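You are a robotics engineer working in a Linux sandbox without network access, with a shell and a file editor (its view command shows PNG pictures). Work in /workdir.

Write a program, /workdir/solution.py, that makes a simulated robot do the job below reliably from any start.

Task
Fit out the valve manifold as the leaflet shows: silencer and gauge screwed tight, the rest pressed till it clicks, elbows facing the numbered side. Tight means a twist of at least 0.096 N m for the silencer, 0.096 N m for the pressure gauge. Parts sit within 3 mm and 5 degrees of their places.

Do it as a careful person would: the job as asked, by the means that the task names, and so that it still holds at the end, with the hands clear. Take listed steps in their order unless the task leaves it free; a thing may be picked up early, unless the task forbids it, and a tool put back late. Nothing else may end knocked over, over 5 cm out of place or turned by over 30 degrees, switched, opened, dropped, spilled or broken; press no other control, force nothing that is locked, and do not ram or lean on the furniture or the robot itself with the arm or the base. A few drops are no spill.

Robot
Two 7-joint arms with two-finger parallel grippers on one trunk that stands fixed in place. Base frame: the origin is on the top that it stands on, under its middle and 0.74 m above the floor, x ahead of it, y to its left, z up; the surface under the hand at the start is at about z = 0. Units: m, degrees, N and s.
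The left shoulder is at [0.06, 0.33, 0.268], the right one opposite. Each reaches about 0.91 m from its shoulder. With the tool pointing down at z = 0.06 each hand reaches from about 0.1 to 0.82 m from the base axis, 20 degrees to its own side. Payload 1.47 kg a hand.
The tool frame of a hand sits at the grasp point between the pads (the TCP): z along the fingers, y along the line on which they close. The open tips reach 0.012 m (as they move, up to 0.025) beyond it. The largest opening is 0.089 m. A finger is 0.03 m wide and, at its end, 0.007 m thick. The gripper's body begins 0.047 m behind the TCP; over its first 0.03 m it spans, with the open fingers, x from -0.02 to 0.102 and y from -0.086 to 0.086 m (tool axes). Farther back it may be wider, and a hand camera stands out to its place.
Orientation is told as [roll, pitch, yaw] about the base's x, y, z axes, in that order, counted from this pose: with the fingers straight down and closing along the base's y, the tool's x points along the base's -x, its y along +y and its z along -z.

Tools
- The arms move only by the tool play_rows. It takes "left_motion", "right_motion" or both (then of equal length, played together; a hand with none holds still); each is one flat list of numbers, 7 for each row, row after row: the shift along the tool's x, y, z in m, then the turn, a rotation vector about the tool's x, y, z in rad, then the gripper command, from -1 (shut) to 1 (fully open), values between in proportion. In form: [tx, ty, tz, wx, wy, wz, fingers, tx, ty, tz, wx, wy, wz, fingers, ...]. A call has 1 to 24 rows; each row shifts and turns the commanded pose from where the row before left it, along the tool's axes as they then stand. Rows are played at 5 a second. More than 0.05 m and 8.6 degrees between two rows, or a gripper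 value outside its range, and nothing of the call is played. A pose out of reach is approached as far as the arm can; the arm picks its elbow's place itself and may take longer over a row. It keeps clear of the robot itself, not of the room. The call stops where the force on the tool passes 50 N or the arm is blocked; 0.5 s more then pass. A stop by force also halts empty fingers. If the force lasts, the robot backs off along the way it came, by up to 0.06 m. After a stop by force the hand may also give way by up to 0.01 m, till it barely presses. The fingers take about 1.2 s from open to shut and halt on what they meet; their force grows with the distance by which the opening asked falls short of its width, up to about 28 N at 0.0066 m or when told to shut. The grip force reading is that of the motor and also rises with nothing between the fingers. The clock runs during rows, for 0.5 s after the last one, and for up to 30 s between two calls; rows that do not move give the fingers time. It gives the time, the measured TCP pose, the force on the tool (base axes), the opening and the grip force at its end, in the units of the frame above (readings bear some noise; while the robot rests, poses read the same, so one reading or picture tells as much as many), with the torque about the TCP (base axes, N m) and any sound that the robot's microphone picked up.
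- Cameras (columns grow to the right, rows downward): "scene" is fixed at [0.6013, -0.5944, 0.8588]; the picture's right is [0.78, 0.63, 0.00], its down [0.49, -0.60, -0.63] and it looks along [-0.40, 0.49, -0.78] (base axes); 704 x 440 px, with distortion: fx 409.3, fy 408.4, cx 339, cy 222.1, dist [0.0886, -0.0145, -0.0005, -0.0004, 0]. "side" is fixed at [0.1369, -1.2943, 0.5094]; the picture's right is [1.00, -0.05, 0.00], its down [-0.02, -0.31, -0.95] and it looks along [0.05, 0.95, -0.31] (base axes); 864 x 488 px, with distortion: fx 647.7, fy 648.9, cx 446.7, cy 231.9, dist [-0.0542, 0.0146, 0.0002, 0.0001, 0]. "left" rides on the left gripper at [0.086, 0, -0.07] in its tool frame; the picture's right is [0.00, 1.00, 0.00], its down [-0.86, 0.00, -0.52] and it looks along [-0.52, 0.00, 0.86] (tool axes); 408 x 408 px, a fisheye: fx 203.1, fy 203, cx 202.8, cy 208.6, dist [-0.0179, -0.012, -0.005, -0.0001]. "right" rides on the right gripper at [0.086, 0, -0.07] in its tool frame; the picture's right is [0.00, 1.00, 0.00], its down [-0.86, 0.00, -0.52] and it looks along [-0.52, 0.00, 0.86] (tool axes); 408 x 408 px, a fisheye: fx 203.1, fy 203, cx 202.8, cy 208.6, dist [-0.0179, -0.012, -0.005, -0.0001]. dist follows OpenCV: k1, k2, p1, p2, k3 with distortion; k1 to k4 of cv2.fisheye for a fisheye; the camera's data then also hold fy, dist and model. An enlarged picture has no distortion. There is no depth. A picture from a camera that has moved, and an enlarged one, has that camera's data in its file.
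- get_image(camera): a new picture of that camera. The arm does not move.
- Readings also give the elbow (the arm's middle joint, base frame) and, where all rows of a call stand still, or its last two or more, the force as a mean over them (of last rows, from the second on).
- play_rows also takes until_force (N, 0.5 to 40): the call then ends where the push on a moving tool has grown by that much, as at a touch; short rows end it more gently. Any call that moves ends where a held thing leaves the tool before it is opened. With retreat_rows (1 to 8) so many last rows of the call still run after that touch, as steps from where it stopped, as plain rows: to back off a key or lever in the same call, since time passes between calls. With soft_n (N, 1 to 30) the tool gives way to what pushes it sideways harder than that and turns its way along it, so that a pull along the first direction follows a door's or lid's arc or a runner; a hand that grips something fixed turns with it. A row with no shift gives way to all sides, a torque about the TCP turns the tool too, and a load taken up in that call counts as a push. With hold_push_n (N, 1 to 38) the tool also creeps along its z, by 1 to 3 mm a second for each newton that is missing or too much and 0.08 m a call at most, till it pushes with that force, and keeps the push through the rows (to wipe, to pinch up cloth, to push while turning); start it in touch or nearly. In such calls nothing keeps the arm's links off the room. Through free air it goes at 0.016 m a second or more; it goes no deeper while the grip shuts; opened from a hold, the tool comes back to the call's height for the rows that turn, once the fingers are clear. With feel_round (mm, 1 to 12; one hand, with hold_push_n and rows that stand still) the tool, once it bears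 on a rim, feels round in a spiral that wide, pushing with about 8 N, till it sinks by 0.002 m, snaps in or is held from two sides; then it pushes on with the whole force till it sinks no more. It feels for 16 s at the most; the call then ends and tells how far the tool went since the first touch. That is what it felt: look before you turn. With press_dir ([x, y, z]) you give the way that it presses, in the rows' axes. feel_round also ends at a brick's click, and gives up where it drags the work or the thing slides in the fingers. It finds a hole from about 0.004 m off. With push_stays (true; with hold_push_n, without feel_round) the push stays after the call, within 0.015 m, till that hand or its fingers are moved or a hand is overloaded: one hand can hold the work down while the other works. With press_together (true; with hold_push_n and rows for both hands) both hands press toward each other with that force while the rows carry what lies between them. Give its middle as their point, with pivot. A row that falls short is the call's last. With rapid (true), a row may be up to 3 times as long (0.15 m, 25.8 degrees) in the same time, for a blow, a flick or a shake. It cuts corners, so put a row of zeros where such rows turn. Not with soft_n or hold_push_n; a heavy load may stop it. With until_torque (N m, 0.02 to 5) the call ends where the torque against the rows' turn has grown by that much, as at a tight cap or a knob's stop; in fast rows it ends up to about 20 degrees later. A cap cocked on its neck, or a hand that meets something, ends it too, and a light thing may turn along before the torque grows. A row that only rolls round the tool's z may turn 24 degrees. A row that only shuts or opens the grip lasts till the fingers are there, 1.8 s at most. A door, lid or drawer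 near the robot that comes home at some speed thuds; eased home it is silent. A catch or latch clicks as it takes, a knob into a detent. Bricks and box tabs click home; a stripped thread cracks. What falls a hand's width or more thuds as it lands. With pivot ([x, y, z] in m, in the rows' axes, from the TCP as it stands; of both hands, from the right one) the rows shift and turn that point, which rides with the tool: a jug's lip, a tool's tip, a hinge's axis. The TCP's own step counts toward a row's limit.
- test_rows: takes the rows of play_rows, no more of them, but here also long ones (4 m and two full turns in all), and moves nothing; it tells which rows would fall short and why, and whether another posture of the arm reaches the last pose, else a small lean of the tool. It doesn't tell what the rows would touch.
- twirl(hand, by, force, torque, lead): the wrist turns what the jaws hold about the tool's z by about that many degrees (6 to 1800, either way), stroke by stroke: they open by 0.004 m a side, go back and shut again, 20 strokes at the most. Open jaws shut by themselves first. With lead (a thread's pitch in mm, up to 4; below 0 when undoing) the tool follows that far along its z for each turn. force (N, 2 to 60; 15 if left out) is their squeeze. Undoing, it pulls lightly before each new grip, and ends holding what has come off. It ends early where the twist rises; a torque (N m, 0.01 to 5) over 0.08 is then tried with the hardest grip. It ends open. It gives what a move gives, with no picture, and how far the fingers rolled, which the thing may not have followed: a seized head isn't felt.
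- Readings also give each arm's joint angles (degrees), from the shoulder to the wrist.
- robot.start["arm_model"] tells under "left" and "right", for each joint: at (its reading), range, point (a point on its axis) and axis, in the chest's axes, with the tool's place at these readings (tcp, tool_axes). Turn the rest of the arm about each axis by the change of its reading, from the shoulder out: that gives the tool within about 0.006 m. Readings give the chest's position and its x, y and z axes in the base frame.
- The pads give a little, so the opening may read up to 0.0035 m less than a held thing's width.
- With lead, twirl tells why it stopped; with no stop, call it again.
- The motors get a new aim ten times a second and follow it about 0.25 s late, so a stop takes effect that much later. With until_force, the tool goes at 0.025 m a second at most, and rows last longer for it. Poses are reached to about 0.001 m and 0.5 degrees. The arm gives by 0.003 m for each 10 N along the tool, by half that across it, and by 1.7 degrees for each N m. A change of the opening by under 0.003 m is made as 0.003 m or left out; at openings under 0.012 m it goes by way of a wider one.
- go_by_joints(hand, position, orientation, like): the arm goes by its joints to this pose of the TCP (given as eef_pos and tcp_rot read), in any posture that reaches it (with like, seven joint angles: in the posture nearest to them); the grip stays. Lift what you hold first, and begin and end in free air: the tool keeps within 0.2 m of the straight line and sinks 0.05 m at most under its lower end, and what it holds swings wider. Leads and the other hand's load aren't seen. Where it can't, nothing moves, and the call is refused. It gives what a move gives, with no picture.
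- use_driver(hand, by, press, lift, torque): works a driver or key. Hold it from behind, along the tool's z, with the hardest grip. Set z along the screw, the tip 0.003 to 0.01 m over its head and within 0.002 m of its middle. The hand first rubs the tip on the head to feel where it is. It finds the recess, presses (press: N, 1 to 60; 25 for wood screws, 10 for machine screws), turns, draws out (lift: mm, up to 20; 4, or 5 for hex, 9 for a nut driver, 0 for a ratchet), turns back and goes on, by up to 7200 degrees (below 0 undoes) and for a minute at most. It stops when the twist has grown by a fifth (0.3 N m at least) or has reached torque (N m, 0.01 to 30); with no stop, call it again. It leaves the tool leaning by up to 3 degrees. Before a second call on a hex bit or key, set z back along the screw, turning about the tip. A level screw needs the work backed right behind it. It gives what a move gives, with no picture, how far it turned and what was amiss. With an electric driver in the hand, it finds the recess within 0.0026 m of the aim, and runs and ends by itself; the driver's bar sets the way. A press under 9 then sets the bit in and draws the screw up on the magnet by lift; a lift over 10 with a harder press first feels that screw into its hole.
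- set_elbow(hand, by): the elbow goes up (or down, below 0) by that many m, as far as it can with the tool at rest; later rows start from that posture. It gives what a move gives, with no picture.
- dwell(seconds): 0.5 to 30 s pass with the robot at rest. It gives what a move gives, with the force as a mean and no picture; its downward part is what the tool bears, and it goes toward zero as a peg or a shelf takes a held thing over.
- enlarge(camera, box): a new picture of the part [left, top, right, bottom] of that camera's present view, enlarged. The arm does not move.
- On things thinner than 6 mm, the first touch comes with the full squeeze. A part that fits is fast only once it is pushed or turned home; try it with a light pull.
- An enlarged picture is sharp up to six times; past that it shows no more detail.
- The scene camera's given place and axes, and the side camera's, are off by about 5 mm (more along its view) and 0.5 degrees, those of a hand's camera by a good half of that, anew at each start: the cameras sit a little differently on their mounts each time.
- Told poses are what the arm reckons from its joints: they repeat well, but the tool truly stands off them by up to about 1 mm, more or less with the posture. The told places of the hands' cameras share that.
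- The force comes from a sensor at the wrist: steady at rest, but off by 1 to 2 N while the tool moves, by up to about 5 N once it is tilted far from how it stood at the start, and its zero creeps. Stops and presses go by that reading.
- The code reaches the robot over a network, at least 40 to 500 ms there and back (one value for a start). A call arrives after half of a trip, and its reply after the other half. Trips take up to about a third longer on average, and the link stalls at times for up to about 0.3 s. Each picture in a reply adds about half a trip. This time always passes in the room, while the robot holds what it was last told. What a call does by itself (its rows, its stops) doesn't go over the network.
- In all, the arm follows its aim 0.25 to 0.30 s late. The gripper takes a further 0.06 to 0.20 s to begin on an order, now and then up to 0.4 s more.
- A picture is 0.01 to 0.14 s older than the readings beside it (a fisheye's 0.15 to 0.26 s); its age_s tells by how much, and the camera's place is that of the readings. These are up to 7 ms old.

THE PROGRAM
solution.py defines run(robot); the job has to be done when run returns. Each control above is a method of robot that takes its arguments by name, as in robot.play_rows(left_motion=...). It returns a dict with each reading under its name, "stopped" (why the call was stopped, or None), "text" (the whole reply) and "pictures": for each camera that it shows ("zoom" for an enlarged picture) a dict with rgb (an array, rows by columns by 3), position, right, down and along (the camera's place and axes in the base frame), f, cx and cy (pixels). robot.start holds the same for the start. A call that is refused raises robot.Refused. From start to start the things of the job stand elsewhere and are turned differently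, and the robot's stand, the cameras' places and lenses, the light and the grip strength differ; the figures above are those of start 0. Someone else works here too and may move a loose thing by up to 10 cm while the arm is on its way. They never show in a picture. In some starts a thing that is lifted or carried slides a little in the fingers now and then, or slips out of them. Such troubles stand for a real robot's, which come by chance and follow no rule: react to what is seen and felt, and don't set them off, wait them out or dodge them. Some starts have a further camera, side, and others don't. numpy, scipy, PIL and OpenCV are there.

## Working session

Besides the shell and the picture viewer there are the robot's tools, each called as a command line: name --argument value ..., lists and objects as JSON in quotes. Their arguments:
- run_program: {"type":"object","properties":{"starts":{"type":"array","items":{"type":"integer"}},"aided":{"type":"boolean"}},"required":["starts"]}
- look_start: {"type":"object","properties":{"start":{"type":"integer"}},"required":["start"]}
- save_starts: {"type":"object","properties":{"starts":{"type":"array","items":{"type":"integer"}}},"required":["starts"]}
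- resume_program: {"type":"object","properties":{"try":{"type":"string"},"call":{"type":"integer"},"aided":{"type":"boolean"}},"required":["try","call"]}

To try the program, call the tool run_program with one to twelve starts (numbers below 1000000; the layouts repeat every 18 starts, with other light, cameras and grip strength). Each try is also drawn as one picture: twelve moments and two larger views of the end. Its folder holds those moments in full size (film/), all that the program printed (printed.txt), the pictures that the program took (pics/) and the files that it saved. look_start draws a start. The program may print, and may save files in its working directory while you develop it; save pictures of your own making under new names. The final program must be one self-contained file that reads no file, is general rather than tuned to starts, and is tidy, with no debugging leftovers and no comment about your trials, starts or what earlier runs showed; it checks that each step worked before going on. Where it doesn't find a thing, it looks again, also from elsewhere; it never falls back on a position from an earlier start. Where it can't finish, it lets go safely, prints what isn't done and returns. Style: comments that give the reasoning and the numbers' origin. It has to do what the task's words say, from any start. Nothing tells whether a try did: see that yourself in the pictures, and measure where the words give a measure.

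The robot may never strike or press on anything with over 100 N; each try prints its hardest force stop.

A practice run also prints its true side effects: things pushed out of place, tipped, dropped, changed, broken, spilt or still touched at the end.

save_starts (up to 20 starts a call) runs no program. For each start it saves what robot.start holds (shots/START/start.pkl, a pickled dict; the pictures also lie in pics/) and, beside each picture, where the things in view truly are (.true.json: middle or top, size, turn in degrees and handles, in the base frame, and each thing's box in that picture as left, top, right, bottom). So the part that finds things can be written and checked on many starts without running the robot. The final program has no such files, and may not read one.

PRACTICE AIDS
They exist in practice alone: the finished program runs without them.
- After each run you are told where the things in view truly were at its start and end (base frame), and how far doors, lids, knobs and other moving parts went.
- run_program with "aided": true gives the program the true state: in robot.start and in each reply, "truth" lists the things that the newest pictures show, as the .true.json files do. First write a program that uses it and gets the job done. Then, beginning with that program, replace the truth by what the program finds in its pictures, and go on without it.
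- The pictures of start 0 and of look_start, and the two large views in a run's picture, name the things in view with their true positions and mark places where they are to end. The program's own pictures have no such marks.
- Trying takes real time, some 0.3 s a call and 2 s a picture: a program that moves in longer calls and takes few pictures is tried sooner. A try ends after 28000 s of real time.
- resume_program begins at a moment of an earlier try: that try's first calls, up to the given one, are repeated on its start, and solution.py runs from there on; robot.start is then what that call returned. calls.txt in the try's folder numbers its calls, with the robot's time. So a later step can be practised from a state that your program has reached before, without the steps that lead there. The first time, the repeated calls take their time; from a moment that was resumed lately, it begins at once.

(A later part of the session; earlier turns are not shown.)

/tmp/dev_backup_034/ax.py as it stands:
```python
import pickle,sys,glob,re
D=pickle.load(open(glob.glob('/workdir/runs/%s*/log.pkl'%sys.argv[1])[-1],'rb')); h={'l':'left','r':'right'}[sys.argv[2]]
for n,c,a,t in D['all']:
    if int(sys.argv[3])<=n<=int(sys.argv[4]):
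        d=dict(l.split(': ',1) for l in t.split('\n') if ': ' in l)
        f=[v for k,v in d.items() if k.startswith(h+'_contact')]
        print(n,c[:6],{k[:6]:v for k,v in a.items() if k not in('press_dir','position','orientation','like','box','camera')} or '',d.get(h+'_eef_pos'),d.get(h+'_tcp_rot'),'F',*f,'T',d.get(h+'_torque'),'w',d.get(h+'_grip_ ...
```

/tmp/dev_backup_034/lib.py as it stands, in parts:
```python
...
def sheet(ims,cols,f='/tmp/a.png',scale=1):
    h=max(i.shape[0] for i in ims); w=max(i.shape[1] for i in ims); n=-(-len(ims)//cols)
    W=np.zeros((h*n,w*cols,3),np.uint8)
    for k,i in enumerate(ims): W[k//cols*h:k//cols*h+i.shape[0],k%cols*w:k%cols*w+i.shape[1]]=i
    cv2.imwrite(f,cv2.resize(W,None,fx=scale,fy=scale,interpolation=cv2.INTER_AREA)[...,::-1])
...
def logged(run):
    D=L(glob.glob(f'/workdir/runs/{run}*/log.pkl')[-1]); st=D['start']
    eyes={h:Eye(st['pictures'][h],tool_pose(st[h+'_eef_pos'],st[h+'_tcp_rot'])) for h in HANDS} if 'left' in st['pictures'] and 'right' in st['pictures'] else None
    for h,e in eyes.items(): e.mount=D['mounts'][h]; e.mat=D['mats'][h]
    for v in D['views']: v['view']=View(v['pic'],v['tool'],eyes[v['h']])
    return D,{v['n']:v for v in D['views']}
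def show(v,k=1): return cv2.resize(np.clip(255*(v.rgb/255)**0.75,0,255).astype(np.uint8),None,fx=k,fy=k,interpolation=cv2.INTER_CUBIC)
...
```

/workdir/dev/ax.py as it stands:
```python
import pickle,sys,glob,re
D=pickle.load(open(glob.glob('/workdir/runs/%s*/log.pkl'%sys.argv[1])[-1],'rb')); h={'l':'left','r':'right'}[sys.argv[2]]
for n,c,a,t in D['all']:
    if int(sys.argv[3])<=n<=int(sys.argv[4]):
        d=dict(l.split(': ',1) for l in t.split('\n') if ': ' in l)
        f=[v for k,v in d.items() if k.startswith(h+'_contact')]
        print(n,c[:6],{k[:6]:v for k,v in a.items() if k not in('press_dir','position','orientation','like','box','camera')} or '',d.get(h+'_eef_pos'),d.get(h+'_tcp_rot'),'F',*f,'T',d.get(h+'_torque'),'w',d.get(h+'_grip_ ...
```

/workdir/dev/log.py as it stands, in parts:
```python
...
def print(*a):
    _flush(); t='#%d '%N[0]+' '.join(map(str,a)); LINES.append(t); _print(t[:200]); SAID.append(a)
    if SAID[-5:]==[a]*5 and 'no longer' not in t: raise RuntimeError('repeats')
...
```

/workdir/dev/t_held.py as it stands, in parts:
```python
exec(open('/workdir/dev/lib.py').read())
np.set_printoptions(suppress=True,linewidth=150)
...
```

run_program --starts '[1008,1009,1010,1011,1012,1013,1014,1015,1016,1017,1018,1019]'

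```text
start 1008: the program ran to its end; ended at 1440 s after 532 calls; force stops 0; side effects: none; picture: runs/035_start1008/film.png
truly, at the start (base frame, m): solenoid valve middle [0.464, 0.3, 0.01], turned -128.0 degrees; solenoid valve middle [0.43, 0.078, 0.01], turned 3.0 degrees; solenoid valve middle [0.165, 0.183, 0.01], turned 14.0 degrees; blanking plate middle [0.295, 0.426, 0.009], turned -8.0 degrees; solenoid valve middle [0.348, 0.308, 0.01], turned 8.0 degrees; elbow fitting middle [0.431, -0.173, 0.007], turned 139.0 degrees; elbow fitting middle [0.085, -0.208, 0.007], turned -160.0 degrees; elbow fitting middle [0.394, -0.076, 0.007], turned 120.0 degrees; elbow fitting middle [0.489, -0.317, 0.007], turned 114.0 degrees; port stopper middle [0.312, -0.447, 0.007], turned -65.0 degrees; pressure gauge middle [0.205, -0.324, 0.02], turned 154.0 degrees; silencer middle [0.256, -0.411, 0.008], turned -27.0 degrees; leaflet middle [0.641, -0.041, 0.133], turned -76.0 degrees
truly, at the end (base frame, m): solenoid valve middle [0.319, 0.12, 0.056], turned -90.0 degrees; solenoid valve middle [0.319, 0.075, 0.056], turned -89.0 degrees; solenoid valve middle [0.32, 0.03, 0.055], turned -90.0 degrees; blanking plate middle [0.32, -0.015, 0.041], turned -90.0 degrees; solenoid valve middle [0.32, -0.06, 0.055], turned -90.0 degrees; elbow fitting middle [0.247, 0.03, 0.044], turned -90.0 degrees; elbow fitting middle [0.247, 0.075, 0.044], turned -90.0 degrees; elbow fitting middle [0.247, 0.12, 0.044], turned -90.0 degrees; elbow fitting middle [0.248, -0.06, 0.044], turned -89.0 degrees; port stopper middle [0.255, -0.015, 0.04], turned -91.0 degrees; pressure gauge middle [0.3, 0.178, 0.044], turned 161.0 degrees; silencer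 middle [0.3, -0.118, 0.046], turned -176.0 degrees; undrilled tube middle [0.39, 1.05, 0.03], turned -90.0 degrees; undrilled tube middle [0.45, 1.05, 0.03], turned -90.0 degrees
#532 All parts are fitted.
#532 cpu 71

start 1009: the program ran to its end; ended at 1260 s after 537 calls; force stops 0; side effects: none; picture: runs/035_start1009/film.png
truly, at the start (base frame, m): solenoid valve middle [0.264, 0.325, 0.01], turned -72.0 degrees; solenoid valve middle [0.161, 0.446, 0.01], turned 17.0 degrees; solenoid valve middle [0.433, 0.263, 0.01], turned 130.0 degrees; blanking plate middle [0.457, 0.458, 0.009], turned -76.0 degrees; solenoid valve middle [0.458, 0.126, 0.01], turned 98.0 degrees; elbow fitting middle [0.171, 0.076, 0.007], turned 97.0 degrees; elbow fitting middle [0.547, -0.317, 0.007], turned 22.0 degrees; elbow fitting middle [0.203, -0.366, 0.007], turned 40.0 degrees; elbow fitting middle [0.457, -0.045, 0.007], turned 122.0 degrees; port stopper middle [0.203, 0.02, 0.007], turned 46.0 degrees; pressure gauge middle [0.41, -0.131, 0.02], turned -70.0 degrees; silencer middle [0.219, -0.021, 0.008], turned 143.0 degrees; leaflet middle [0.65, -0.063, 0.133], turned -91.0 degrees
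truly, at the end (base frame, m): solenoid valve middle [0.32, 0.12, 0.055], turned -90.0 degrees; solenoid valve middle [0.32, 0.075, 0.055], turned -90.0 degrees; solenoid valve middle [0.32, 0.03, 0.055], turned -90.0 degrees; blanking plate middle [0.32, -0.015, 0.041], turned -90.0 degrees; solenoid valve middle [0.32, -0.06, 0.055], turned -90.0 degrees; elbow fitting middle [0.247, 0.12, 0.044], turned -90.0 degrees; elbow fitting middle [0.247, 0.03, 0.044], turned -90.0 degrees; elbow fitting middle [0.247, 0.075, 0.044], turned -89.0 degrees; elbow fitting middle [0.248, -0.06, 0.044], turned -89.0 degrees; port stopper middle [0.255, -0.015, 0.04], turned -73.0 degrees; pressure gauge middle [0.41, -0.131, 0.02], turned -70.0 degrees; silencer middle [0.219, -0.021, 0.008], turned 143.0 degrees; undrilled tube middle [0.39, 1.05, 0.03], turned -90.0 degrees; leaflet middle [0.65, -0.063, 0.133], turned -91.0 degrees; undrilled tube middle [0.45, 1.05, 0.03], turned -90.0 degrees
#431 silencer in the right-hand hole: no silencer is found that a hand can take
#458 silencer in the right-hand hole: no silencer is found that a hand can take
#485 silencer in the right-hand hole: no silencer is found that a hand can take
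#511 silencer in the right-hand hole: no silencer is found that a hand can take
#537 silencer in the right-hand hole: no silencer is found that a hand can take
#537   File "solution.py", line 1662, in work
    print(f"{kind.name} {where}: {trouble}")
    ~~~~~^^^^^^^^^^^^^^^^^^^^^^^^^^^^^^^^^^^
  File "solution.py", line 1737, in print
    if SAID[-5:]==[a]*
#537 cpu 165

start 1010: the program ran to its end; ended at 1659 s after 680 calls; force stops 0; side effects: none; picture: runs/035_start1010/film.png
truly, at the start (base frame, m): solenoid valve middle [0.4, 0.194, 0.01], turned 55.0 degrees; solenoid valve middle [0.293, 0.196, 0.01], turned -38.0 degrees; solenoid valve middle [0.415, 0.101, 0.01], turned 47.0 degrees; blanking plate middle [0.32, 0.403, 0.009], turned -72.0 degrees; solenoid valve middle [0.191, 0.255, 0.01], turned -147.0 degrees; elbow fitting middle [0.42, -0.538, 0.007], turned 75.0 degrees; elbow fitting middle [0.239, -0.274, 0.007], turned -150.0 degrees; elbow fitting middle [0.454, -0.38, 0.007], turned -62.0 degrees; elbow fitting middle [0.243, -0.56, 0.007], turned -25.0 degrees; port stopper middle [0.411, -0.095, 0.007], turned -89.0 degrees; pressure gauge middle [0.358, -0.552, 0.02], turned 12.0 degrees; silencer middle [0.395, -0.436, 0.008], turned -8.0 degrees; leaflet middle [0.624, -0.081, 0.133], turned -97.0 degrees
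truly, at the end (base frame, m): solenoid valve middle [0.32, 0.02, 0.055], turned -90.0 degrees; solenoid valve middle [0.32, -0.025, 0.055], turned -89.0 degrees; solenoid valve middle [0.32, -0.07, 0.055], turned -90.0 degrees; blanking plate middle [0.32, -0.115, 0.041], turned -90.0 degrees; solenoid valve middle [0.32, -0.16, 0.055], turned -90.0 degrees; elbow fitting middle [0.248, -0.07, 0.044], turned -89.0 degrees; elbow fitting middle [0.247, 0.02, 0.044], turned -90.0 degrees; elbow fitting middle [0.247, -0.16, 0.044], turned -90.0 degrees; elbow fitting middle [0.248, -0.025, 0.044], turned -89.0 degrees; port stopper middle [0.255, -0.115, 0.04], turned -101.0 degrees; pressure gauge middle [0.3, 0.078, 0.044], turned 19.0 degrees; silencer middle [0.3, -0.218, 0.046], turned -177.0 degrees; undrilled tube middle [0.39, 0.95, 0.03], turned -90.0 degrees; undrilled tube middle [0.45, 0.95, 0.03], turned -90.0 degrees
#96 red valve at station 2: the red valve is no longer in the right hand
#131 red valve at station 2: the red valve is no longer in the left hand
#234 blue valve at station 3: the blue valve is no longer in the right hand
#680 All parts are fitted.
#680 cpu 126

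start 1011: the program ran to its end; ended at 1502 s after 583 calls; force stops 0; side effects: none; picture: runs/035_start1011/film.png
truly, at the start (base frame, m): solenoid valve middle [0.281, 0.38, 0.01], turned -40.0 degrees; solenoid valve middle [0.428, 0.268, 0.01], turned -174.0 degrees; solenoid valve middle [0.422, 0.047, 0.01], turned 174.0 degrees; blanking plate middle [0.309, 0.242, 0.009], turned -163.0 degrees; solenoid valve middle [0.161, 0.158, 0.01], turned -138.0 degrees; elbow fitting middle [0.529, -0.316, 0.007], turned -150.0 degrees; elbow fitting middle [0.459, -0.365, 0.007], turned -80.0 degrees; elbow fitting middle [0.163, -0.14, 0.007], turned 119.0 degrees; elbow fitting middle [0.463, -0.253, 0.007], turned 66.0 degrees; port stopper middle [0.466, -0.11, 0.007], turned -133.0 degrees; pressure gauge middle [0.383, -0.225, 0.02], turned -82.0 degrees; silencer middle [0.459, -0.028, 0.008], turned -68.0 degrees; leaflet middle [0.627, 0.023, 0.133], turned -85.0 degrees
truly, at the end (base frame, m): solenoid valve middle [0.32, -0.02, 0.055], turned -90.0 degrees; solenoid valve middle [0.32, 0.025, 0.055], turned -90.0 degrees; solenoid valve middle [0.32, 0.069, 0.056], turned -90.0 degrees; blanking plate middle [0.32, -0.065, 0.041], turned -90.0 degrees; solenoid valve middle [0.32, -0.11, 0.055], turned -90.0 degrees; elbow fitting middle [0.248, -0.108, 0.044], turned -108.0 degrees; elbow fitting middle [0.248, -0.02, 0.044], turned -90.0 degrees; elbow fitting middle [0.247, 0.025, 0.044], turned -89.0 degrees; elbow fitting middle [0.247, 0.07, 0.044], turned -90.0 degrees; port stopper middle [0.255, -0.065, 0.04], turned -92.0 degrees; pressure gauge middle [0.3, 0.128, 0.044], turned -76.0 degrees; silencer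 middle [0.3, -0.168, 0.046], turned -176.0 degrees; undrilled tube middle [0.39, 1.0, 0.03], turned -90.0 degrees; undrilled tube middle [0.45, 1.0, 0.03], turned -90.0 degrees
#116 blue valve at station 3: the blue valve is no longer in the left hand
#583 All parts are fitted.
#583 cpu 94

start 1012: the program ran to its end; ended at 1683 s after 628 calls; force stops 0; side effects: none; picture: runs/035_start1012/film.png
truly, at the start (base frame, m): solenoid valve middle [0.41, 0.164, 0.01], turned 150.0 degrees; solenoid valve middle [0.427, -0.029, 0.01], turned -25.0 degrees; solenoid valve middle [0.148, 0.19, 0.01], turned -126.0 degrees; blanking plate middle [0.324, 0.103, 0.009], turned -124.0 degrees; solenoid valve middle [0.195, -0.119, 0.01], turned -113.0 degrees; elbow fitting middle [0.43, -0.617, 0.007], turned -163.0 degrees; elbow fitting middle [0.44, -0.389, 0.007], turned -138.0 degrees; elbow fitting middle [0.153, -0.527, 0.007], turned -96.0 degrees; elbow fitting middle [0.188, -0.377, 0.007], turned -48.0 degrees; port stopper middle [0.429, -0.188, 0.007], turned 17.0 degrees; pressure gauge middle [0.397, -0.313, 0.02], turned 119.0 degrees; silencer middle [0.19, -0.567, 0.008], turned -103.0 degrees; leaflet middle [0.616, -0.241, 0.133], turned -101.0 degrees; bench bin middle [0.725, 0.34, 0.03], turned -87.0 degrees
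truly, at the end (base frame, m): solenoid valve middle [0.32, -0.17, 0.055], turned -90.0 degrees; solenoid valve middle [0.32, -0.125, 0.055], turned -90.0 degrees; solenoid valve middle [0.32, -0.08, 0.055], turned -90.0 degrees; blanking plate middle [0.32, -0.215, 0.041], turned -90.0 degrees; solenoid valve middle [0.32, -0.26, 0.055], turned -90.0 degrees; elbow fitting middle [0.248, -0.26, 0.044], turned -90.0 degrees; elbow fitting middle [0.248, -0.08, 0.044], turned -91.0 degrees; elbow fitting middle [0.248, -0.17, 0.044], turned -90.0 degrees; elbow fitting middle [0.248, -0.125, 0.044], turned -89.0 degrees; port stopper middle [0.255, -0.215, 0.04], turned -93.0 degrees; pressure gauge middle [0.3, -0.022, 0.044], turned 101.0 degrees; silencer middle [0.3, -0.318, 0.046], turned 168.0 degrees; undrilled tube middle [0.39, 0.85, 0.03], turned -90.0 degrees; undrilled tube middle [0.45, 0.85, 0.03], turned -90.0 degrees
#57 blue valve at station 1: the blue valve is no longer in the right hand
#92 blue valve at station 1: the blue valve is no longer in the right hand
#271 green valve at station 5: the green valve is no longer in the right hand
#628 All parts are fitted.
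#628 cpu 132

start 1013: the program ran to its end; ended at 1750 s after 738 calls; force stops 0; side effects: none; picture: runs/035_start1013/film.png
truly, at the start (base frame, m): solenoid valve middle [0.125, 0.188, 0.01], turned 88.0 degrees; solenoid valve middle [0.172, 0.298, 0.01], turned 138.0 degrees; solenoid valve middle [0.114, 0.459, 0.01], turned -87.0 degrees; blanking plate middle [0.229, 0.418, 0.009], turned -130.0 degrees; solenoid valve middle [0.422, 0.191, 0.01], turned 93.0 degrees; elbow fitting middle [0.194, -0.001, 0.007], turned 155.0 degrees; elbow fitting middle [0.181, -0.145, 0.007], turned -50.0 degrees; elbow fitting middle [0.239, -0.254, 0.007], turned 150.0 degrees; elbow fitting middle [0.442, -0.236, 0.007], turned -138.0 degrees; port stopper middle [0.397, 0.05, 0.007], turned -174.0 degrees; pressure gauge middle [0.359, -0.179, 0.02], turned 24.0 degrees; silencer middle [0.398, -0.016, 0.008], turned -60.0 degrees; leaflet middle [0.634, 0.012, 0.133], turned -78.0 degrees
truly, at the end (base frame, m): solenoid valve middle [0.32, 0.12, 0.055], turned -90.0 degrees; solenoid valve middle [0.32, 0.075, 0.055], turned -90.0 degrees; solenoid valve middle [0.32, 0.03, 0.055], turned -90.0 degrees; blanking plate middle [0.32, -0.015, 0.041], turned -90.0 degrees; solenoid valve middle [0.32, -0.06, 0.055], turned -90.0 degrees; elbow fitting middle [0.247, 0.12, 0.044], turned -90.0 degrees; elbow fitting middle [0.247, 0.075, 0.044], turned -89.0 degrees; elbow fitting middle [0.247, 0.03, 0.044], turned -90.0 degrees; elbow fitting middle [0.248, -0.06, 0.044], turned -89.0 degrees; port stopper middle [0.255, -0.015, 0.04], turned -105.0 degrees; pressure gauge middle [0.3, 0.178, 0.044], turned -62.0 degrees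; silencer middle [0.3, -0.118, 0.046], turned -177.0 degrees; undrilled tube middle [0.39, 1.05, 0.03], turned -90.0 degrees; undrilled tube middle [0.45, 1.05, 0.03], turned -90.0 degrees
#121 red valve at station 2: the right hand does not get to [0.2  0.28 0.09]
#347 blanking plate at station 4: the blanking plate sits askew in the fingers
#674 gauge in the left-hand hole: the gauge is no longer in the right hand
#738 All parts are fitted.
#738 cpu 157

start 1014: the program ran to its end; ended at 2875 s after 1254 calls; force stops 0; side effects: none; picture: runs/035_start1014/film.png
truly, at the start (base frame, m): solenoid valve middle [0.386, 0.095, 0.01], turned 147.0 degrees; solenoid valve middle [0.251, 0.275, 0.01], turned -161.0 degrees; solenoid valve middle [0.467, 0.024, 0.01], turned -153.0 degrees; blanking plate middle [0.429, 0.303, 0.009], turned -83.0 degrees; solenoid valve middle [0.41, 0.425, 0.01], turned 66.0 degrees; elbow fitting middle [0.498, -0.127, 0.007], turned 90.0 degrees; elbow fitting middle [0.421, -0.165, 0.007], turned -117.0 degrees; elbow fitting middle [0.365, -0.567, 0.007], turned 114.0 degrees; elbow fitting middle [0.11, -0.215, 0.007], turned -146.0 degrees; port stopper middle [0.453, -0.267, 0.007], turned 30.0 degrees; pressure gauge middle [0.24, -0.421, 0.02], turned 24.0 degrees; silencer middle [0.246, -0.482, 0.008], turned -154.0 degrees; leaflet middle [0.648, -0.052, 0.133], turned -94.0 degrees
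truly, at the end (base frame, m): solenoid valve middle [0.32, -0.07, 0.055], turned -90.0 degrees; solenoid valve middle [0.32, -0.025, 0.055], turned -90.0 degrees; solenoid valve middle [0.32, 0.02, 0.055], turned -90.0 degrees; blanking plate middle [0.32, -0.115, 0.041], turned -90.0 degrees; solenoid valve middle [0.32, -0.16, 0.055], turned -90.0 degrees; elbow fitting middle [0.248, -0.16, 0.044], turned -91.0 degrees; elbow fitting middle [0.247, 0.02, 0.044], turned -90.0 degrees; elbow fitting middle [0.248, -0.07, 0.044], turned -89.0 degrees; elbow fitting middle [0.248, -0.025, 0.044], turned -90.0 degrees; port stopper middle [0.439, 0.037, 0.017], turned 134.0 degrees; pressure gauge middle [0.24, -0.421, 0.02], turned 24.0 degrees; silencer middle [0.246, -0.482, 0.008], turned -154.0 degrees; undrilled tube middle [0.39, 0.95, 0.03], turned -90.0 degrees; undrilled tube middle [0.45, 0.95, 0.03], turned -90.0 degrees
#240 elbow in port 1: the elbow is no longer in the left hand
#505 stopper in port 4: the stopper slid in the fingers and is not in its place
#552 stopper in port 4: the stopper is no longer in the left hand
#607 stopper in port 4: the stopper is no longer in the right hand
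#667 stopper in port 4: the stopper is no longer in the right hand
#733 stopper in port 4: the stopper is no longer in the right hand
#789 stopper in port 4: the stopper is no longer in the right hand
#850 stopper in port 4: the stopper sits askew in the fingers
#901 stopper in port 4: the stopper is no longer in the left hand
#967 stopper in port 4: the stopper is no longer in the right hand
#1026 stopper in port 4: the stopper is no longer in the right hand
#1091 stopper in port 4: the stopper is no longer in the right hand
#1145 stopper in port 4: the stopper is no longer in the right hand
#1198 stopper in port 4: the stopper is no longer in the right hand
#1254 Not done: stopper in port 4, silencer in the right-hand hole, gauge in the left-hand hole
#1254 cpu 340

start 1015: the program ran to its end; ended at 1987 s after 717 calls; force stops 0; side effects: none; picture: runs/035_start1015/film.png
truly, at the start (base frame, m): solenoid valve middle [0.482, 0.311, 0.01], turned 123.0 degrees; solenoid valve middle [0.324, 0.255, 0.01], turned -57.0 degrees; solenoid valve middle [0.448, 0.084, 0.01], turned 50.0 degrees; blanking plate middle [0.4, 0.445, 0.009], turned -146.0 degrees; solenoid valve middle [0.105, 0.218, 0.01], turned -152.0 degrees; elbow fitting middle [0.182, -0.519, 0.007], turned -86.0 degrees; elbow fitting middle [0.346, -0.276, 0.01], turned -97.0 degrees; elbow fitting middle [0.481, -0.589, 0.007], turned 38.0 degrees; elbow fitting middle [0.517, -0.353, 0.007], turned -72.0 degrees; port stopper middle [0.148, -0.239, 0.007], turned 105.0 degrees; pressure gauge middle [0.215, -0.393, 0.02], turned -105.0 degrees; silencer middle [0.438, -0.193, 0.008], turned -46.0 degrees; leaflet middle [0.638, 0.028, 0.133], turned -96.0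 degrees
truly, at the end (base frame, m): solenoid valve middle [0.32, -0.07, 0.055], turned -90.0 degrees; solenoid valve middle [0.32, -0.025, 0.055], turned -90.0 degrees; solenoid valve middle [0.32, 0.02, 0.055], turned -90.0 degrees; blanking plate middle [0.32, -0.115, 0.041], turned -90.0 degrees; solenoid valve middle [0.32, -0.16, 0.055], turned -90.0 degrees; elbow fitting middle [0.247, -0.16, 0.044], turned -90.0 degrees; elbow fitting middle [0.247, -0.07, 0.044], turned -90.0 degrees; elbow fitting middle [0.247, 0.02, 0.044], turned -90.0 degrees; elbow fitting middle [0.248, -0.025, 0.044], turned -89.0 degrees; port stopper middle [0.255, -0.115, 0.04], turned -101.0 degrees; pressure gauge middle [0.3, 0.078, 0.044], turned -96.0 degrees; silencer middle [0.3, -0.218, 0.046], turned 176.0 degrees; undrilled tube middle [0.39, 0.95, 0.03], turned -90.0 degrees; undrilled tube middle [0.45, 0.95, 0.03], turned -90.0 degrees
#76 red valve at station 2: the red valve is no longer in the left hand
#155 blue valve at station 3: the blue valve is no longer in the left hand
#232 green valve at station 5: the fingers met something on their way to the green valve
#363 elbow in port 1: the elbow is no longer in the right hand
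#515 elbow in port 5: the elbow is no longer in the right hand
#717 All parts are fitted.
#717 cpu 328

start 1016: the program ran to its end; ended at 1202 s after 500 calls; force stops 0; side effects: none; picture: runs/035_start1016/film.png
truly, at the start (base frame, m): solenoid valve middle [0.41, 0.197, 0.01], turned 72.0 degrees; solenoid valve middle [0.259, 0.22, 0.01], turned 158.0 degrees; solenoid valve middle [0.364, 0.335, 0.01], turned -144.0 degrees; blanking plate middle [0.521, 0.422, 0.009], turned -55.0 degrees; solenoid valve middle [0.441, -0.035, 0.01], turned 159.0 degrees; elbow fitting middle [0.201, -0.055, 0.007], turned 151.0 degrees; elbow fitting middle [0.474, -0.434, 0.007], turned 117.0 degrees; elbow fitting middle [0.17, -0.365, 0.007], turned 60.0 degrees; elbow fitting middle [0.428, -0.2, 0.007], turned 134.0 degrees; port stopper middle [0.224, -0.303, 0.007], turned -73.0 degrees; pressure gauge middle [0.293, -0.559, 0.02], turned -90.0 degrees; silencer middle [0.338, -0.288, 0.008], turned -95.0 degrees; leaflet middle [0.602, -0.174, 0.133], turned -91.0 degrees
truly, at the end (base frame, m): solenoid valve middle [0.32, -0.07, 0.055], turned -90.0 degrees; solenoid valve middle [0.32, -0.025, 0.055], turned -90.0 degrees; solenoid valve middle [0.32, 0.02, 0.055], turned -90.0 degrees; blanking plate middle [0.32, -0.115, 0.041], turned -90.0 degrees; solenoid valve middle [0.32, -0.16, 0.055], turned -90.0 degrees; elbow fitting middle [0.248, -0.025, 0.044], turned -90.0 degrees; elbow fitting middle [0.248, -0.16, 0.044], turned -90.0 degrees; elbow fitting middle [0.247, 0.02, 0.044], turned -90.0 degrees; elbow fitting middle [0.248, -0.07, 0.044], turned -90.0 degrees; port stopper middle [0.255, -0.115,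 0.04], turned -89.0 degrees; pressure gauge middle [0.3, 0.078, 0.044], turned -86.0 degrees; silencer middle [0.3, -0.218, 0.046], turned -175.0 degrees; undrilled tube middle [0.39, 0.95, 0.03], turned -90.0 degrees; undrilled tube middle [0.45, 0.95, 0.03], turned -90.0 degrees
#500 All parts are fitted.
#500 cpu 74

start 1017: the program ran to its end; ended at 1614 s after 558 calls; force stops 0; side effects: none; picture: runs/035_start1017/film.png
truly, at the start (base frame, m): solenoid valve middle [0.366, 0.327, 0.01], turned 122.0 degrees; solenoid valve middle [0.466, 0.22, 0.01], turned 2.0 degrees; solenoid valve middle [0.459, 0.399, 0.01], turned -105.0 degrees; blanking plate middle [0.319, 0.458, 0.009], turned -111.0 degrees; solenoid valve middle [0.421, 0.058, 0.01], turned 79.0 degrees; elbow fitting middle [0.43, -0.031, 0.007], turned 129.0 degrees; elbow fitting middle [0.188, -0.084, 0.007], turned -2.0 degrees; elbow fitting middle [0.456, -0.126, 0.007], turned 79.0 degrees; elbow fitting middle [0.314, -0.181, 0.007], turned -100.0 degrees; port stopper middle [0.293, -0.451, 0.007], turned 33.0 degrees; pressure gauge middle [0.428, -0.399, 0.02], turned -88.0 degrees; silencer middle [0.386, -0.172, 0.008], turned -133.0 degrees; leaflet middle [0.646, -0.065, 0.133], turned -99.0 degrees
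truly, at the end (base frame, m): solenoid valve middle [0.32, 0.03, 0.055], turned -90.0 degrees; solenoid valve middle [0.32, 0.075, 0.055], turned -90.0 degrees; solenoid valve middle [0.32, 0.12, 0.055], turned -90.0 degrees; blanking plate middle [0.32, -0.015, 0.041], turned -90.0 degrees; solenoid valve middle [0.32, -0.06, 0.055], turned -90.0 degrees; elbow fitting middle [0.248, -0.06, 0.044], turned -90.0 degrees; elbow fitting middle [0.247, 0.12, 0.044], turned -90.0 degrees; elbow fitting middle [0.247, 0.03, 0.044], turned -90.0 degrees; elbow fitting middle [0.247, 0.075, 0.044], turned -89.0 degrees; port stopper middle [0.255, -0.015, 0.04], turned -81.0 degrees; pressure gauge middle [0.3, 0.178, 0.044], turned -78.0 degrees; silencer middle [0.3, -0.118, 0.046], turned -145.0 degrees; undrilled tube middle [0.39, 1.05, 0.03], turned -90.0 degrees; undrilled tube middle [0.45, 1.05, 0.03], turned -90.0 degrees
#378 elbow in port 5: the elbow is no longer in the left hand
#558 All parts are fitted.
#558 cpu 96

start 1018: the program ran to its end; ended at 1542 s after 571 calls; force stops 0; side effects: none; picture: runs/035_start1018/film.png
truly, at the start (base frame, m): solenoid valve middle [0.464, 0.15, 0.01], turned 113.0 degrees; solenoid valve middle [0.451, 0.339, 0.01], turned -136.0 degrees; solenoid valve middle [0.305, 0.511, 0.01], turned 165.0 degrees; blanking plate middle [0.152, 0.522, 0.009], turned -52.0 degrees; solenoid valve middle [0.428, 0.443, 0.01], turned 95.0 degrees; elbow fitting middle [0.494, -0.263, 0.007], turned 86.0 degrees; elbow fitting middle [0.374, -0.397, 0.007], turned 79.0 degrees; elbow fitting middle [0.13, -0.242, 0.007], turned -179.0 degrees; elbow fitting middle [0.461, -0.06, 0.007],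 turned 82.0 degrees; port stopper middle [0.131, -0.091, 0.007], turned 179.0 degrees; pressure gauge middle [0.416, -0.231, 0.02], turned 93.0 degrees; silencer middle [0.214, 0.023, 0.008], turned 41.0 degrees; leaflet middle [0.669, 0.17, 0.133], turned -90.0 degrees
truly, at the end (base frame, m): solenoid valve middle [0.32, 0.22, 0.055], turned -90.0 degrees; solenoid valve middle [0.32, 0.175, 0.056], turned -90.0 degrees; solenoid valve middle [0.32, 0.13, 0.055], turned -90.0 degrees; blanking plate middle [0.32, 0.085, 0.041], turned -90.0 degrees; solenoid valve middle [0.32, 0.04, 0.055], turned -90.0 degrees; elbow fitting middle [0.247, 0.13, 0.044], turned -89.0 degrees; elbow fitting middle [0.247, 0.04, 0.044], turned -90.0 degrees; elbow fitting middle [0.247, 0.175, 0.044], turned -90.0 degrees; elbow fitting middle [0.247, 0.22, 0.044], turned -90.0 degrees; port stopper middle [0.255, 0.085, 0.04], turned -88.0 degrees; pressure gauge middle [0.3, 0.278, 0.044], turned 107.0 degrees; silencer middle [0.3, -0.018, 0.046], turned 180.0 degrees; arbor flange middle [0.37, -0.985, 0.006], turned -90.0 degrees; arbor middle [0.37, -1.09, 0.099], turned -78.0 degrees
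#283 elbow in port 2: the fingers met something on their way to the elbow
#571 All parts are fitted.
#571 cpu 126

start 1019: the program ran to its end; ended at 1646 s after 655 calls; force stops 0; side effects: none; picture: runs/035_start1019/film.png
truly, at the start (base frame, m): solenoid valve middle [0.389, 0.127, 0.01], turned -109.0 degrees; solenoid valve middle [0.383, -0.135, 0.01], turned -160.0 degrees; solenoid valve middle [0.268, 0.17, 0.01], turned -22.0 degrees; blanking plate middle [0.155, 0.208, 0.009], turned -81.0 degrees; solenoid valve middle [0.386, 0.272, 0.01], turned -147.0 degrees; elbow fitting middle [0.183, -0.611, 0.007], turned -102.0 degrees; elbow fitting middle [0.386, -0.577, 0.007], turned -161.0 degrees; elbow fitting middle [0.189, -0.447, 0.007], turned -171.0 degrees; elbow fitting middle [0.105, -0.171, 0.007], turned 1.0 degrees; port stopper middle [0.38, -0.33, 0.007], turned 160.0 degrees; pressure gauge middle [0.199, -0.337, 0.02], turned -165.0 degrees; silencer middle [0.153, -0.277, 0.008], turned 53.0 degrees; leaflet middle [0.641, -0.091, 0.133], turned -86.0 degrees
truly, at the end (base frame, m): solenoid valve middle [0.27, -0.03, 0.055], turned -90.0 degrees; solenoid valve middle [0.27, -0.075, 0.055], turned -90.0 degrees; solenoid valve middle [0.27, -0.12, 0.055], turned -90.0 degrees; blanking plate middle [0.27, -0.165, 0.041], turned -89.0 degrees; solenoid valve middle [0.27, -0.21, 0.055], turned -90.0 degrees; elbow fitting middle [0.197, -0.075, 0.044], turned -90.0 degrees; elbow fitting middle [0.198, -0.12, 0.044], turned -89.0 degrees; elbow fitting middle [0.198, -0.03, 0.044], turned -91.0 degrees; port stopper middle [0.205, -0.165, 0.04], turned -89.0 degrees; pressure gauge middle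 [0.25, 0.028, 0.044], turned -158.0 degrees; silencer middle [0.25, -0.268, 0.046], turned -180.0 degrees; undrilled tube middle [0.34, 0.9, 0.03], turned -90.0 degrees; undrilled tube middle [0.4, 0.9, 0.03], turned -90.0 degrees; supply carton middle [0.675, 0.74, 0.05], turned -94.0 degrees; supply carton middle [0.675, -0.63, 0.05], turned -94.0 degrees
#426 silencer in the right-hand hole: the left hand does not get to [ 0.16 -0.31  0.06]
#496 silencer in the right-hand hole: the silencer is no longer in the right hand
#533 silencer in the right-hand hole: the fingers met something on their way to the silencer
#655 All parts are fitted.
#655 cpu 122
```

```bash
cd /workdir/dev; for s in 1009 1011; do echo == $s; tail -n 12 ../runs/035_start$s/trace.txt | cut -c1-520; done
```

```text
== 1009
#511 silencer in the right-hand hole: no silencer is found that a hand can take
#535 SURVEY gau0.1 gau0.6 sil0.5 gau0.1 #537 look r sil 220.1,-21.5,9.7 0.42
#537 silencer in the right-hand hole: no silencer is found that a hand can take
#537   File "solution.py", line 1662, in work
    print(f"{kind.name} {where}: {trouble}")
    ~~~~~^^^^^^^^^^^^^^^^^^^^^^^^^^^^^^^^^^^
  File "solution.py", line 1737, in print
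    if SAID[-5:]==[a]*5 and 'no longer' not in t: raise RuntimeError('repeats')
                                                  ^^^^^^^^^^^^^^^^^^^^^^^^^^^^^
RuntimeError: repeats

#537 cpu 165
== 1011
#140 SURVEY gre0.7 gau0.2 bla0.6 gau0.6 sil0.8 bla0.2 sto0.8 elb0.5 elb0.1 blu0.3 elb0.4 sto0.4 elb0.7 elb0.5 #146 look l blu 515.1,13.2,17.9 0.62 SHOVE to 491.8,100.2,17.9 #156 look l blu 501.3,97.0,17.9 0.54 w20.0/20.2 ASIDE #170 look l blu 446.5,215.1,9.8 0.69 w72.0/72.0 pass 0.95 -1.0,-0.7,-0.8 2d held 0.93 -1.7,0.0,-1.8 2d #198 seat -0.6,0.1 8:4.4 18:2.0 [#204 snap] 24:-1.2 ok r t=515
#210 look r gre 160.5,158.0,9.8 0.31 w72.0/72.1 ASIDE #225 look r gre 160.2,160.6,9.7 0.70 w72.0/72.0 pass 0.84 -0.7,-0.7,-1.0 1d held 0.80 -1.6,0.1,-1.6 1d #251 seat 0.2,0.4 8:5.6 18:1.8 [#257 snap] 24:-1.9 ok l t=620
#267 look l bla None #270 look l bla 309.5,241.8,8.8 0.51 w20.0/20.0 held 0.81 -0.8,0.1,-1.7 0d #278 seat -0.3,-0.0 8:6.5 [#283 it sank and bears again, or is held from two sides snap] 10F:-0.4 ok l t=677
#288 look r elb 462.0,-253.4,7.0 0.50 w8.0/8.0 pass 0.70 0.3,-0.3,-0.3 1d held 0.77 0.1,0.0,-0.8 0d #313 seat -0.1,-0.1 8:1.7 18:1.4 [#319 snap] 24:0.1 ok l t=760
#325 look r elb 162.9,-140.3,7.0 0.41 w8.0/8.0 pass 0.70 0.2,0.3,0.2 1d held 0.72 -0.1,-0.1,-0.5 1d #349 seat -0.5,-0.0 8:2.0 18:1.7 [#355 snap] 24:0.3 ok l t=843
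#361 look r elb 458.4,-365.6,7.0 0.49 w28.8/28.8 ASIDE #374 look r elb 459.7,-379.1,7.0 0.44 w8.0/8.0 pass 0.68 0.3,-0.3,-0.6 1d held 0.70 0.5,0.0,-0.3 1d #399 seat -0.2,-0.1 8:1.7 18:1.2 [#405 snap] 24:-0.1 ok l t=958
#412 look r elb 529.1,-316.7,7.0 0.44 w8.0/8.0 pass 0.70 0.2,-0.2,0.5 1d held 0.65 -2.3,-0.1,2.0 0d #437 seat 0.1,0.3 8:14.0 10F:6.6 held 0.70 4.3,0.1,3.6 6d #444 seat -0.1,0.3 8:2.9 18:2.9 24:2.9 30:2.9 STANDS True [#460 snap] 30:- ok l t=1075
#467 look r sto 466.2,-109.6,7.4 0.77 #472 look l sto 466.3,-109.7,7.4 0.75 w8.0/8.0 pass 0.81 -0.6,0.8,-0.9 1d held 0.61 -0.0,0.1,0.1 0d #495 seat -0.7,0.0 8:0.7 18:0.5 [#501 snap] 24:-2.2 ok r t=1184
#506 look r sil 458.4,-28.3,9.6 0.71 w44.0/43.8 ASIDE #518 look r sil 459.2,-19.8,9.7 0.65 w19.5/18.5 pass 0.88 -0.0,0.4,-0.1 2d held 0.89 -0.4,-0.1,-0.0 1d #543 seat 0.4,0.5 8:4.4 3:4.4 [#553 the twist at the wrist rose to the torque asked for 1085.0] ok l t=1357
#559 look r gau 382.6,-224.8,19.8 0.54 w39.5/40.0 held 0.63 -0.4,-0.1,0.0 2d #566 seat -0.4,-0.4 8:3.7 3:3.8 [#575 980.0] [#576 the twist at the wrist rose to the torque asked for 78.0] ok r t=1491
#583 All parts are fitted.
#583 cpu 94
```

```bash
cd /workdir/dev; tail -n 29 ../runs/035_start1014/trace.txt | cut -c1-420
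```

```text
#474 look r sto 452.9,-266.8,7.4 0.75 w8.0/8.0 pass 0.82 -0.2,0.4,-0.3 0d held 0.69 -0.5,0.1,0.0 1d #497 seat 0.3,-0.9 8:0.8 18:0.6 24:-3.1 30:-3.1 STANDS False
#505 stopper in port 4: the stopper slid in the fingers and is not in its place
#537 SURVEY sto0.7 sto0.2 gau0.6 sil0.8 #539 look r sto 161.5,-100.3,7.4 0.28 w13.2/8.0 pass 0.21 0.5,1.8,-2.1 4d
#552 stopper in port 4: the stopper is no longer in the left hand
#585 SURVEY sto0.7 gau0.6 sil0.8 #590 look l sto 403.4,196.8,7.4 0.30 w13.6/8.0 pass 0.23 0.7,1.9,-6.0 5d
#607 stopper in port 4: the stopper is no longer in the right hand
#645 SURVEY sto0.3 sto0.7 gau0.5 sil0.8 #650 look l sto 444.6,37.1,7.4 0.27 w13.2/8.0 pass 0.18 -0.1,1.5,0.8 6d
#667 stopper in port 4: the stopper is no longer in the right hand
#700 SURVEY sto0.6 gau0.6 sil0.5 #704 look l sto 447.5,42.8,7.4 0.26 w13.6/14.8 ASIDE #716 look l sto 439.8,39.8,7.4 0.29 w13.6/8.0 pass 0.25 0.6,0.6,-2.0 4d
#733 stopper in port 4: the stopper is no longer in the right hand
#769 SURVEY sto0.7 gau0.6 sil0.8 #775 look l sto 444.7,36.7,7.4 0.25 w12.8/8.0 pass 0.18 -0.1,1.8,0.9 7d
#789 stopper in port 4: the stopper is no longer in the right hand
#822 SURVEY sto0.8 gau0.6 sil0.8 #826 look l sto 413.6,40.8,7.4 0.74 w8.0/8.0 pass 0.85 -0.1,1.2,-0.8 2d held 0.60 1.0,0.2,0.4 7d
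#850 stopper in port 4: the stopper sits askew in the fingers
#881 SURVEY sto0.7 sto0.3 gau0.6 sil0.7 #884 look r sto 161.1,-121.9,7.4 0.29 w12.8/8.0 pass 0.23 0.4,2.5,-1.3 7d
#901 stopper in port 4: the stopper is no longer in the left hand
#941 SURVEY sto0.7 gau0.6 sil0.8 #946 look l sto 403.0,197.0,7.4 0.27 w13.6/8.0 pass 0.24 0.6,1.8,-5.7 4d
#967 stopper in port 4: the stopper is no longer in the right hand
#1005 SURVEY sto0.7 gau0.6 sil0.8 #1010 look l sto 444.7,36.9,7.4 0.26 w13.2/8.0 pass 0.17 0.1,0.9,-0.4 5d
#1026 stopper in port 4: the stopper is no longer in the right hand
#1057 SURVEY sto0.6 gau0.6 sil0.9 #1061 look l sto 447.2,41.5,7.4 0.28 w13.6/14.8 ASIDE #1076 look l sto 439.8,41.5,7.4 0.26 w13.6/8.0 pass 0.19 0.6,1.7,-5.6 5d
#1091 stopper in port 4: the stopper is no longer in the right hand
#1125 SURVEY sto0.5 gau0.6 sil0.8 #1129 look l sto 439.2,35.2,7.4 0.33 w13.6/8.0 pass 0.22 1.0,1.2,-7.5 4d
#1145 stopper in port 4: the stopper is no longer in the right hand
#1177 SURVEY sto0.3 sto0.7 gau0.6 sil0.8 #1182 look l sto 447.8,37.0,7.4 0.27 w13.6/8.0 pass 0.21 0.6,2.0,-5.2 4d
#1198 stopper in port 4: the stopper is no longer in the right hand
#1236 SURVEY sto0.6 sto0.2 gau0.6 sil0.6 #1240 look l sto 447.7,41.9,7.4 0.27 w13.6/14.8 ASIDE
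#1254 Not done: stopper in port 4, silencer in the right-hand hole, gauge in the left-hand hole
#1254 cpu 340
```

```bash
cd /workdir/dev; cat > /tmp/q.py <<'E'
exec(open('/workdir/dev/lib.py').read())
D,V=logged('035_start1014'); ims=[]
print([(n,v['who']) for n,v in V.items() if 470<n<660 and v['who']!='survey'])
for n in [n for n,v in V.items() if v['who']!='survey' and (470<n<600 or n==826)]:
    v=V[n]['view']; im=show(v); cv2.putText(im,str(n)+V[n]['who'],(5,20),0,0.6,(255,255,0),1); ims.append(im); print(n,im.shape,v.mat)
sheet(ims,4)
E
python3 /tmp/q.py
```

```text
[(474, 'look'), (483, 'hand_over'), (497, 'aim'), (505, 'stands'), (539, 'look'), (548, 'hand_over'), (590, 'look'), (603, 'hand_over'), (650, 'look')]
474 (408, 408, 3) [ 96.261604 133.4494   122.94081 ]
483 (408, 408, 3) [ 88.48658 123.40707 113.83458]
497 (408, 408, 3) [ 96.73259 130.59964 123.36086]
505 (408, 408, 3) [ 84.04 117.56 107.96]
539 (408, 408, 3) [ 88.641754 124.01575  114.358536]
548 (408, 408, 3) [ 95.127365 132.41231  122.67615 ]
590 (408, 408, 3) [ 82.00918  115.51222  105.847824]
826 (408, 408, 3) [ 83.404976 116.88217  107.23103 ]
```

View /tmp/a.png

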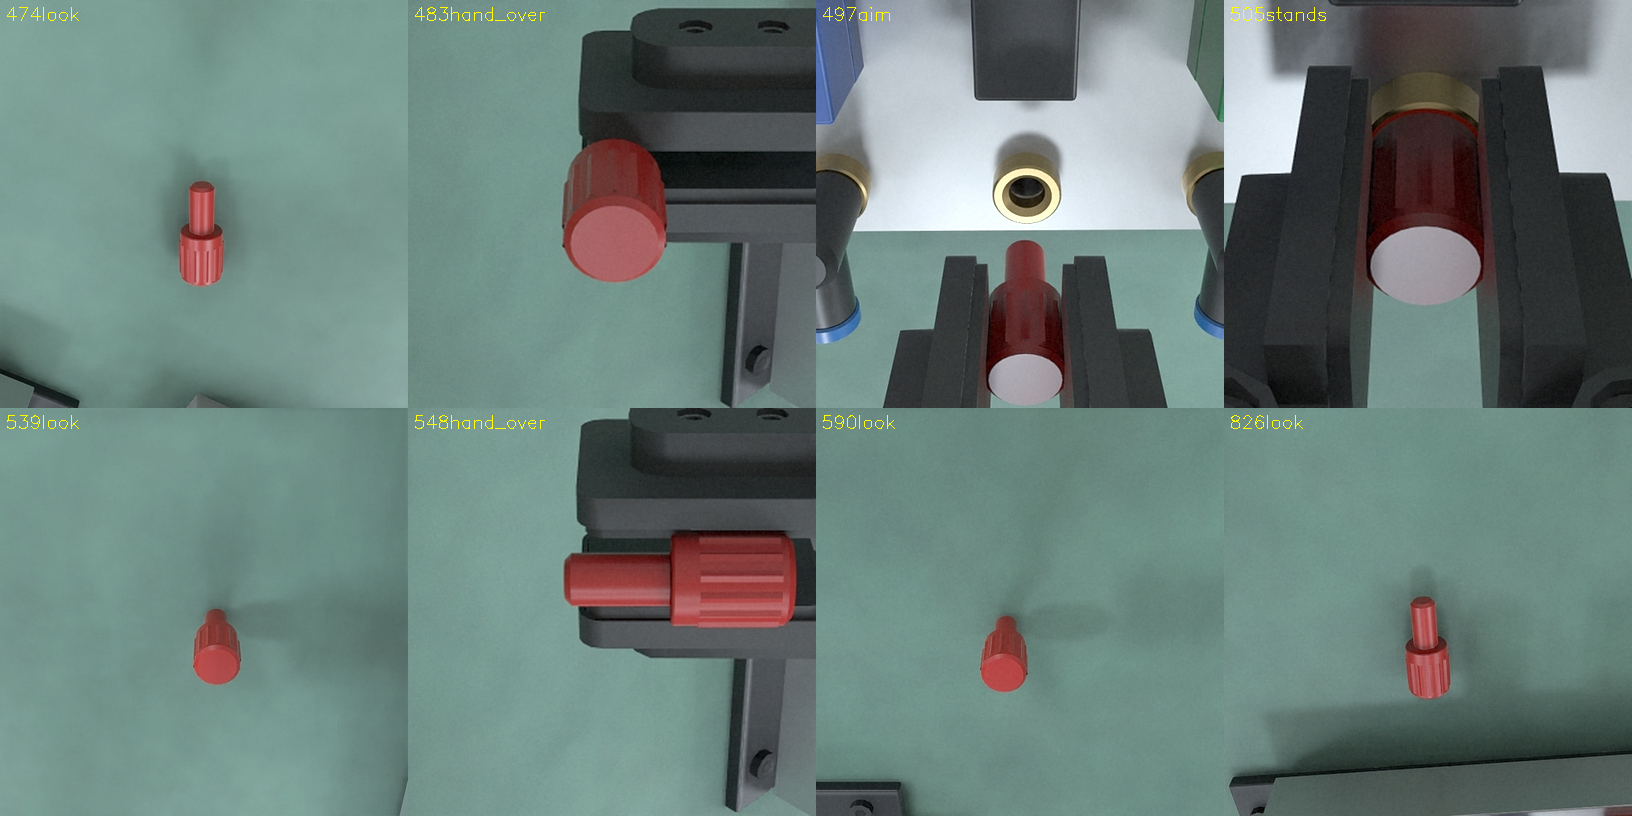

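```bash
cd /workdir/dev; python3 ax.py 035_start1011 l 436 464 | cut -c1-230; cat > /tmp/q.py <<'E'
exec(open('/workdir/dev/lib.py').read())
D,V=logged('035_start1011'); ims=[]
for n in [n for n,v in V.items() if v['who']!='survey' and (398<n<500) and v['who']!='look']:
    v=V[n]['view']; im=show(v); cv2.putText(im,str(n)+V[n]['who'],(5,20),0,0.6,(255,255,0),1); ims.append(im)
D,V=logged('035_start1009')
for n in [n for n,v in V.items() if v['who']=='look'][-1:]:
    v=V[n]['view']; im=show(v); cv2.putText(im,'1009 '+str(n)+V[n]['who'],(5,20),0,0.6,(255,255,0),1); ims.append(im)
sheet(ims,4)
E
python3 /tmp/q.py
```

```text
436 play_r  [0.2514, -0.1094, 0.1025] [0.1, 0.0, -179.6] F [0.2, 0.1, -0.7] T [-0.01, 0.0, -0.03] w 0.014   
437 enlarg  None None F T None w None   
438 play_r  [0.2528, -0.1105, 0.0833] [0.1, 0.0, -179.6] F [0.0, 0.0, -0.5] T [0.01, -0.01, -0.02] w 0.014   
439 play_r  [0.2528, -0.1095, 0.082] [0.0, 0.5, 179.9] F [0.0, 0.2, -0.4] T [-0.04, -0.02, -0.02] w 0.014   
440 play_r  [0.2538, -0.1092, 0.0828] [-0.5, 0.3, -179.6] F [0.0, 0.1, -0.6] T [-0.02, -0.01, -0.03] w 0.014   
441 play_r {'hold_p': 8} [0.2543, -0.1096, 0.0785] [-0.8, 0.6, -179.5] F [-0.8, 4.6, 9.2] T [0.19, -0.01, 0.0] w 0.014   
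442 play_r {'hold_p': 10, 'feel_r': 4} [0.2628, -0.108, 0.0711] [0.9, 0.6, -179.9] F [0.9, 0.2, 0.0] T [0.0, -0.02, -0.02] w 0.014  ['stopped in row 12 (left hand): it sank and bears again, or is held from two sides; the com'] 
443 play_r  [0.2625, -0.1074, 0.0913] [0.9, 0.5, -179.9] F [0.1, 0.2, -0.4] T [-0.02, -0.01, -0.02] w 0.014   
444 enlarg  None None F T None w None   
445 play_r  [0.2527, -0.1111, 0.0797] [0.0, -5.3, -180.0] F [0.1, 0.1, -0.5] T [-0.02, 0.0, -0.02] w 0.014   
446 play_r  [0.2527, -0.1096, 0.0793] [0.1, -5.8, -179.9] F [0.3, 0.1, -0.4] T [-0.01, 0.02, -0.02] w 0.014   
447 play_r {'hold_p': 8} [0.254, -0.1099, 0.0643] [0.2, -5.2, -179.8] F [2.1, 1.4, 6.4] T [0.03, -0.13, -0.03] w 0.014   
448 play_r {'hold_p': 18, 'soft_n': 3} [0.254, -0.1099, 0.0643] [0.3, -5.1, -179.9] F [-0.2, 3.3, 18.8] T [0.15, -0.05, 0.01] w 0.014   
449 play_r {'hold_p': 24, 'soft_n': 3} [0.2539, -0.1098, 0.0643] [0.4, -5.0, -179.9] F [-0.3, 2.2, 24.0] T [0.21, -0.06, 0.0] w 0.014   
450 play_r {'hold_p': 30, 'soft_n': 3} [0.2539, -0.1097, 0.0643] [0.7, -4.9, -180.0] F [-0.3, 1.5, 29.4] T [0.21, -0.1, -0.01] w 0.014   
451 enlarg  None None F T None w None   
452 play_r  [0.2537, -0.1095, 0.0643] [0.6, -4.8, 180.0] F [0.0, 0.4, -0.5] T [-0.05, -0.02, -0.02] w 0.0255   
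453 play_r  [0.257, -0.1029, 0.1089] [0.3, -5.4, -180.0] F [-0.5, 0.3, -0.8] T [-0.02, -0.06, -0.03] w 0.0255   
454 play_r  [0.2602, -0.1089, 0.1236] [0.5, -5.1, -179.9] F [0.1, -0.1, -0.4] T [0.0, -0.01, -0.03] w 0.0255   
455 play_r  [0.26, -0.1091, 0.1235] [0.6, -5.1, -179.9] F [0.2, 0.1, -0.4] T [-0.02, 0.01, -0.03] w 0.0   
456 play_r  [0.2503, -0.1107, 0.1136] [-0.2, -0.1, -179.7] F [-0.2, 0.1, -0.8] T [-0.02, -0.04, -0.03] w 0.0   
457 play_r  [0.251, -0.1086, 0.1114] [-0.2, -0.1, -179.7] F [0.2, 0.1, -0.5] T [-0.02, 0.0, -0.03] w 0.0   
458 play_r  [0.2509, -0.1108, 0.1129] [0.3, 0.0, 179.8] F [0.1, 0.2, -0.4] T [-0.04, 0.0, -0.03] w 0.0   
459 play_r {'until_': 4} [0.2513, -0.1098, 0.0908] [0.2, 0.0, 179.8] F [0.0, 0.4, 0.2] T [-0.04, -0.02, -0.02] w 0.0  ['stopped in row 10 (left hand): the force on the tool changed by as much as was asked; the '] 
460 play_r {'hold_p': 30, 'soft_n': 3} [0.2508, -0.1099, 0.0895] [0.3, 1.0, 179.9] F [-2.1, 3.0, 30.3] T [0.06, -0.04, 0.01] w 0.0 snap  
461 play_r  [0.2491, -0.1033, 0.0957] [-0.7, -0.7, 179.9] F [0.6, 0.2, -0.4] T [0.0, 0.05, -0.01] w 0.0   
462 play_r  [0.2513, -0.1095, 0.1129] [0.0, 0.0, -179.5] F [0.0, 0.1, -0.4] T [-0.01, -0.02, -0.02] w 0.0   
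463 play_r  [0.3377, 0.7342, 0.2998] [0.1, -0.1, 89.8] F [0.1, 0.2, -0.3] T [-0.02, 0.0, -0.02] w 0.0   
464 play_r  [0.3376, 0.7342, 0.2996] [0.1, -0.1, 89.8] F [0.1, 0.3, -0.3] T [-0.04, 0.0, -0.03] w 0.0   
```

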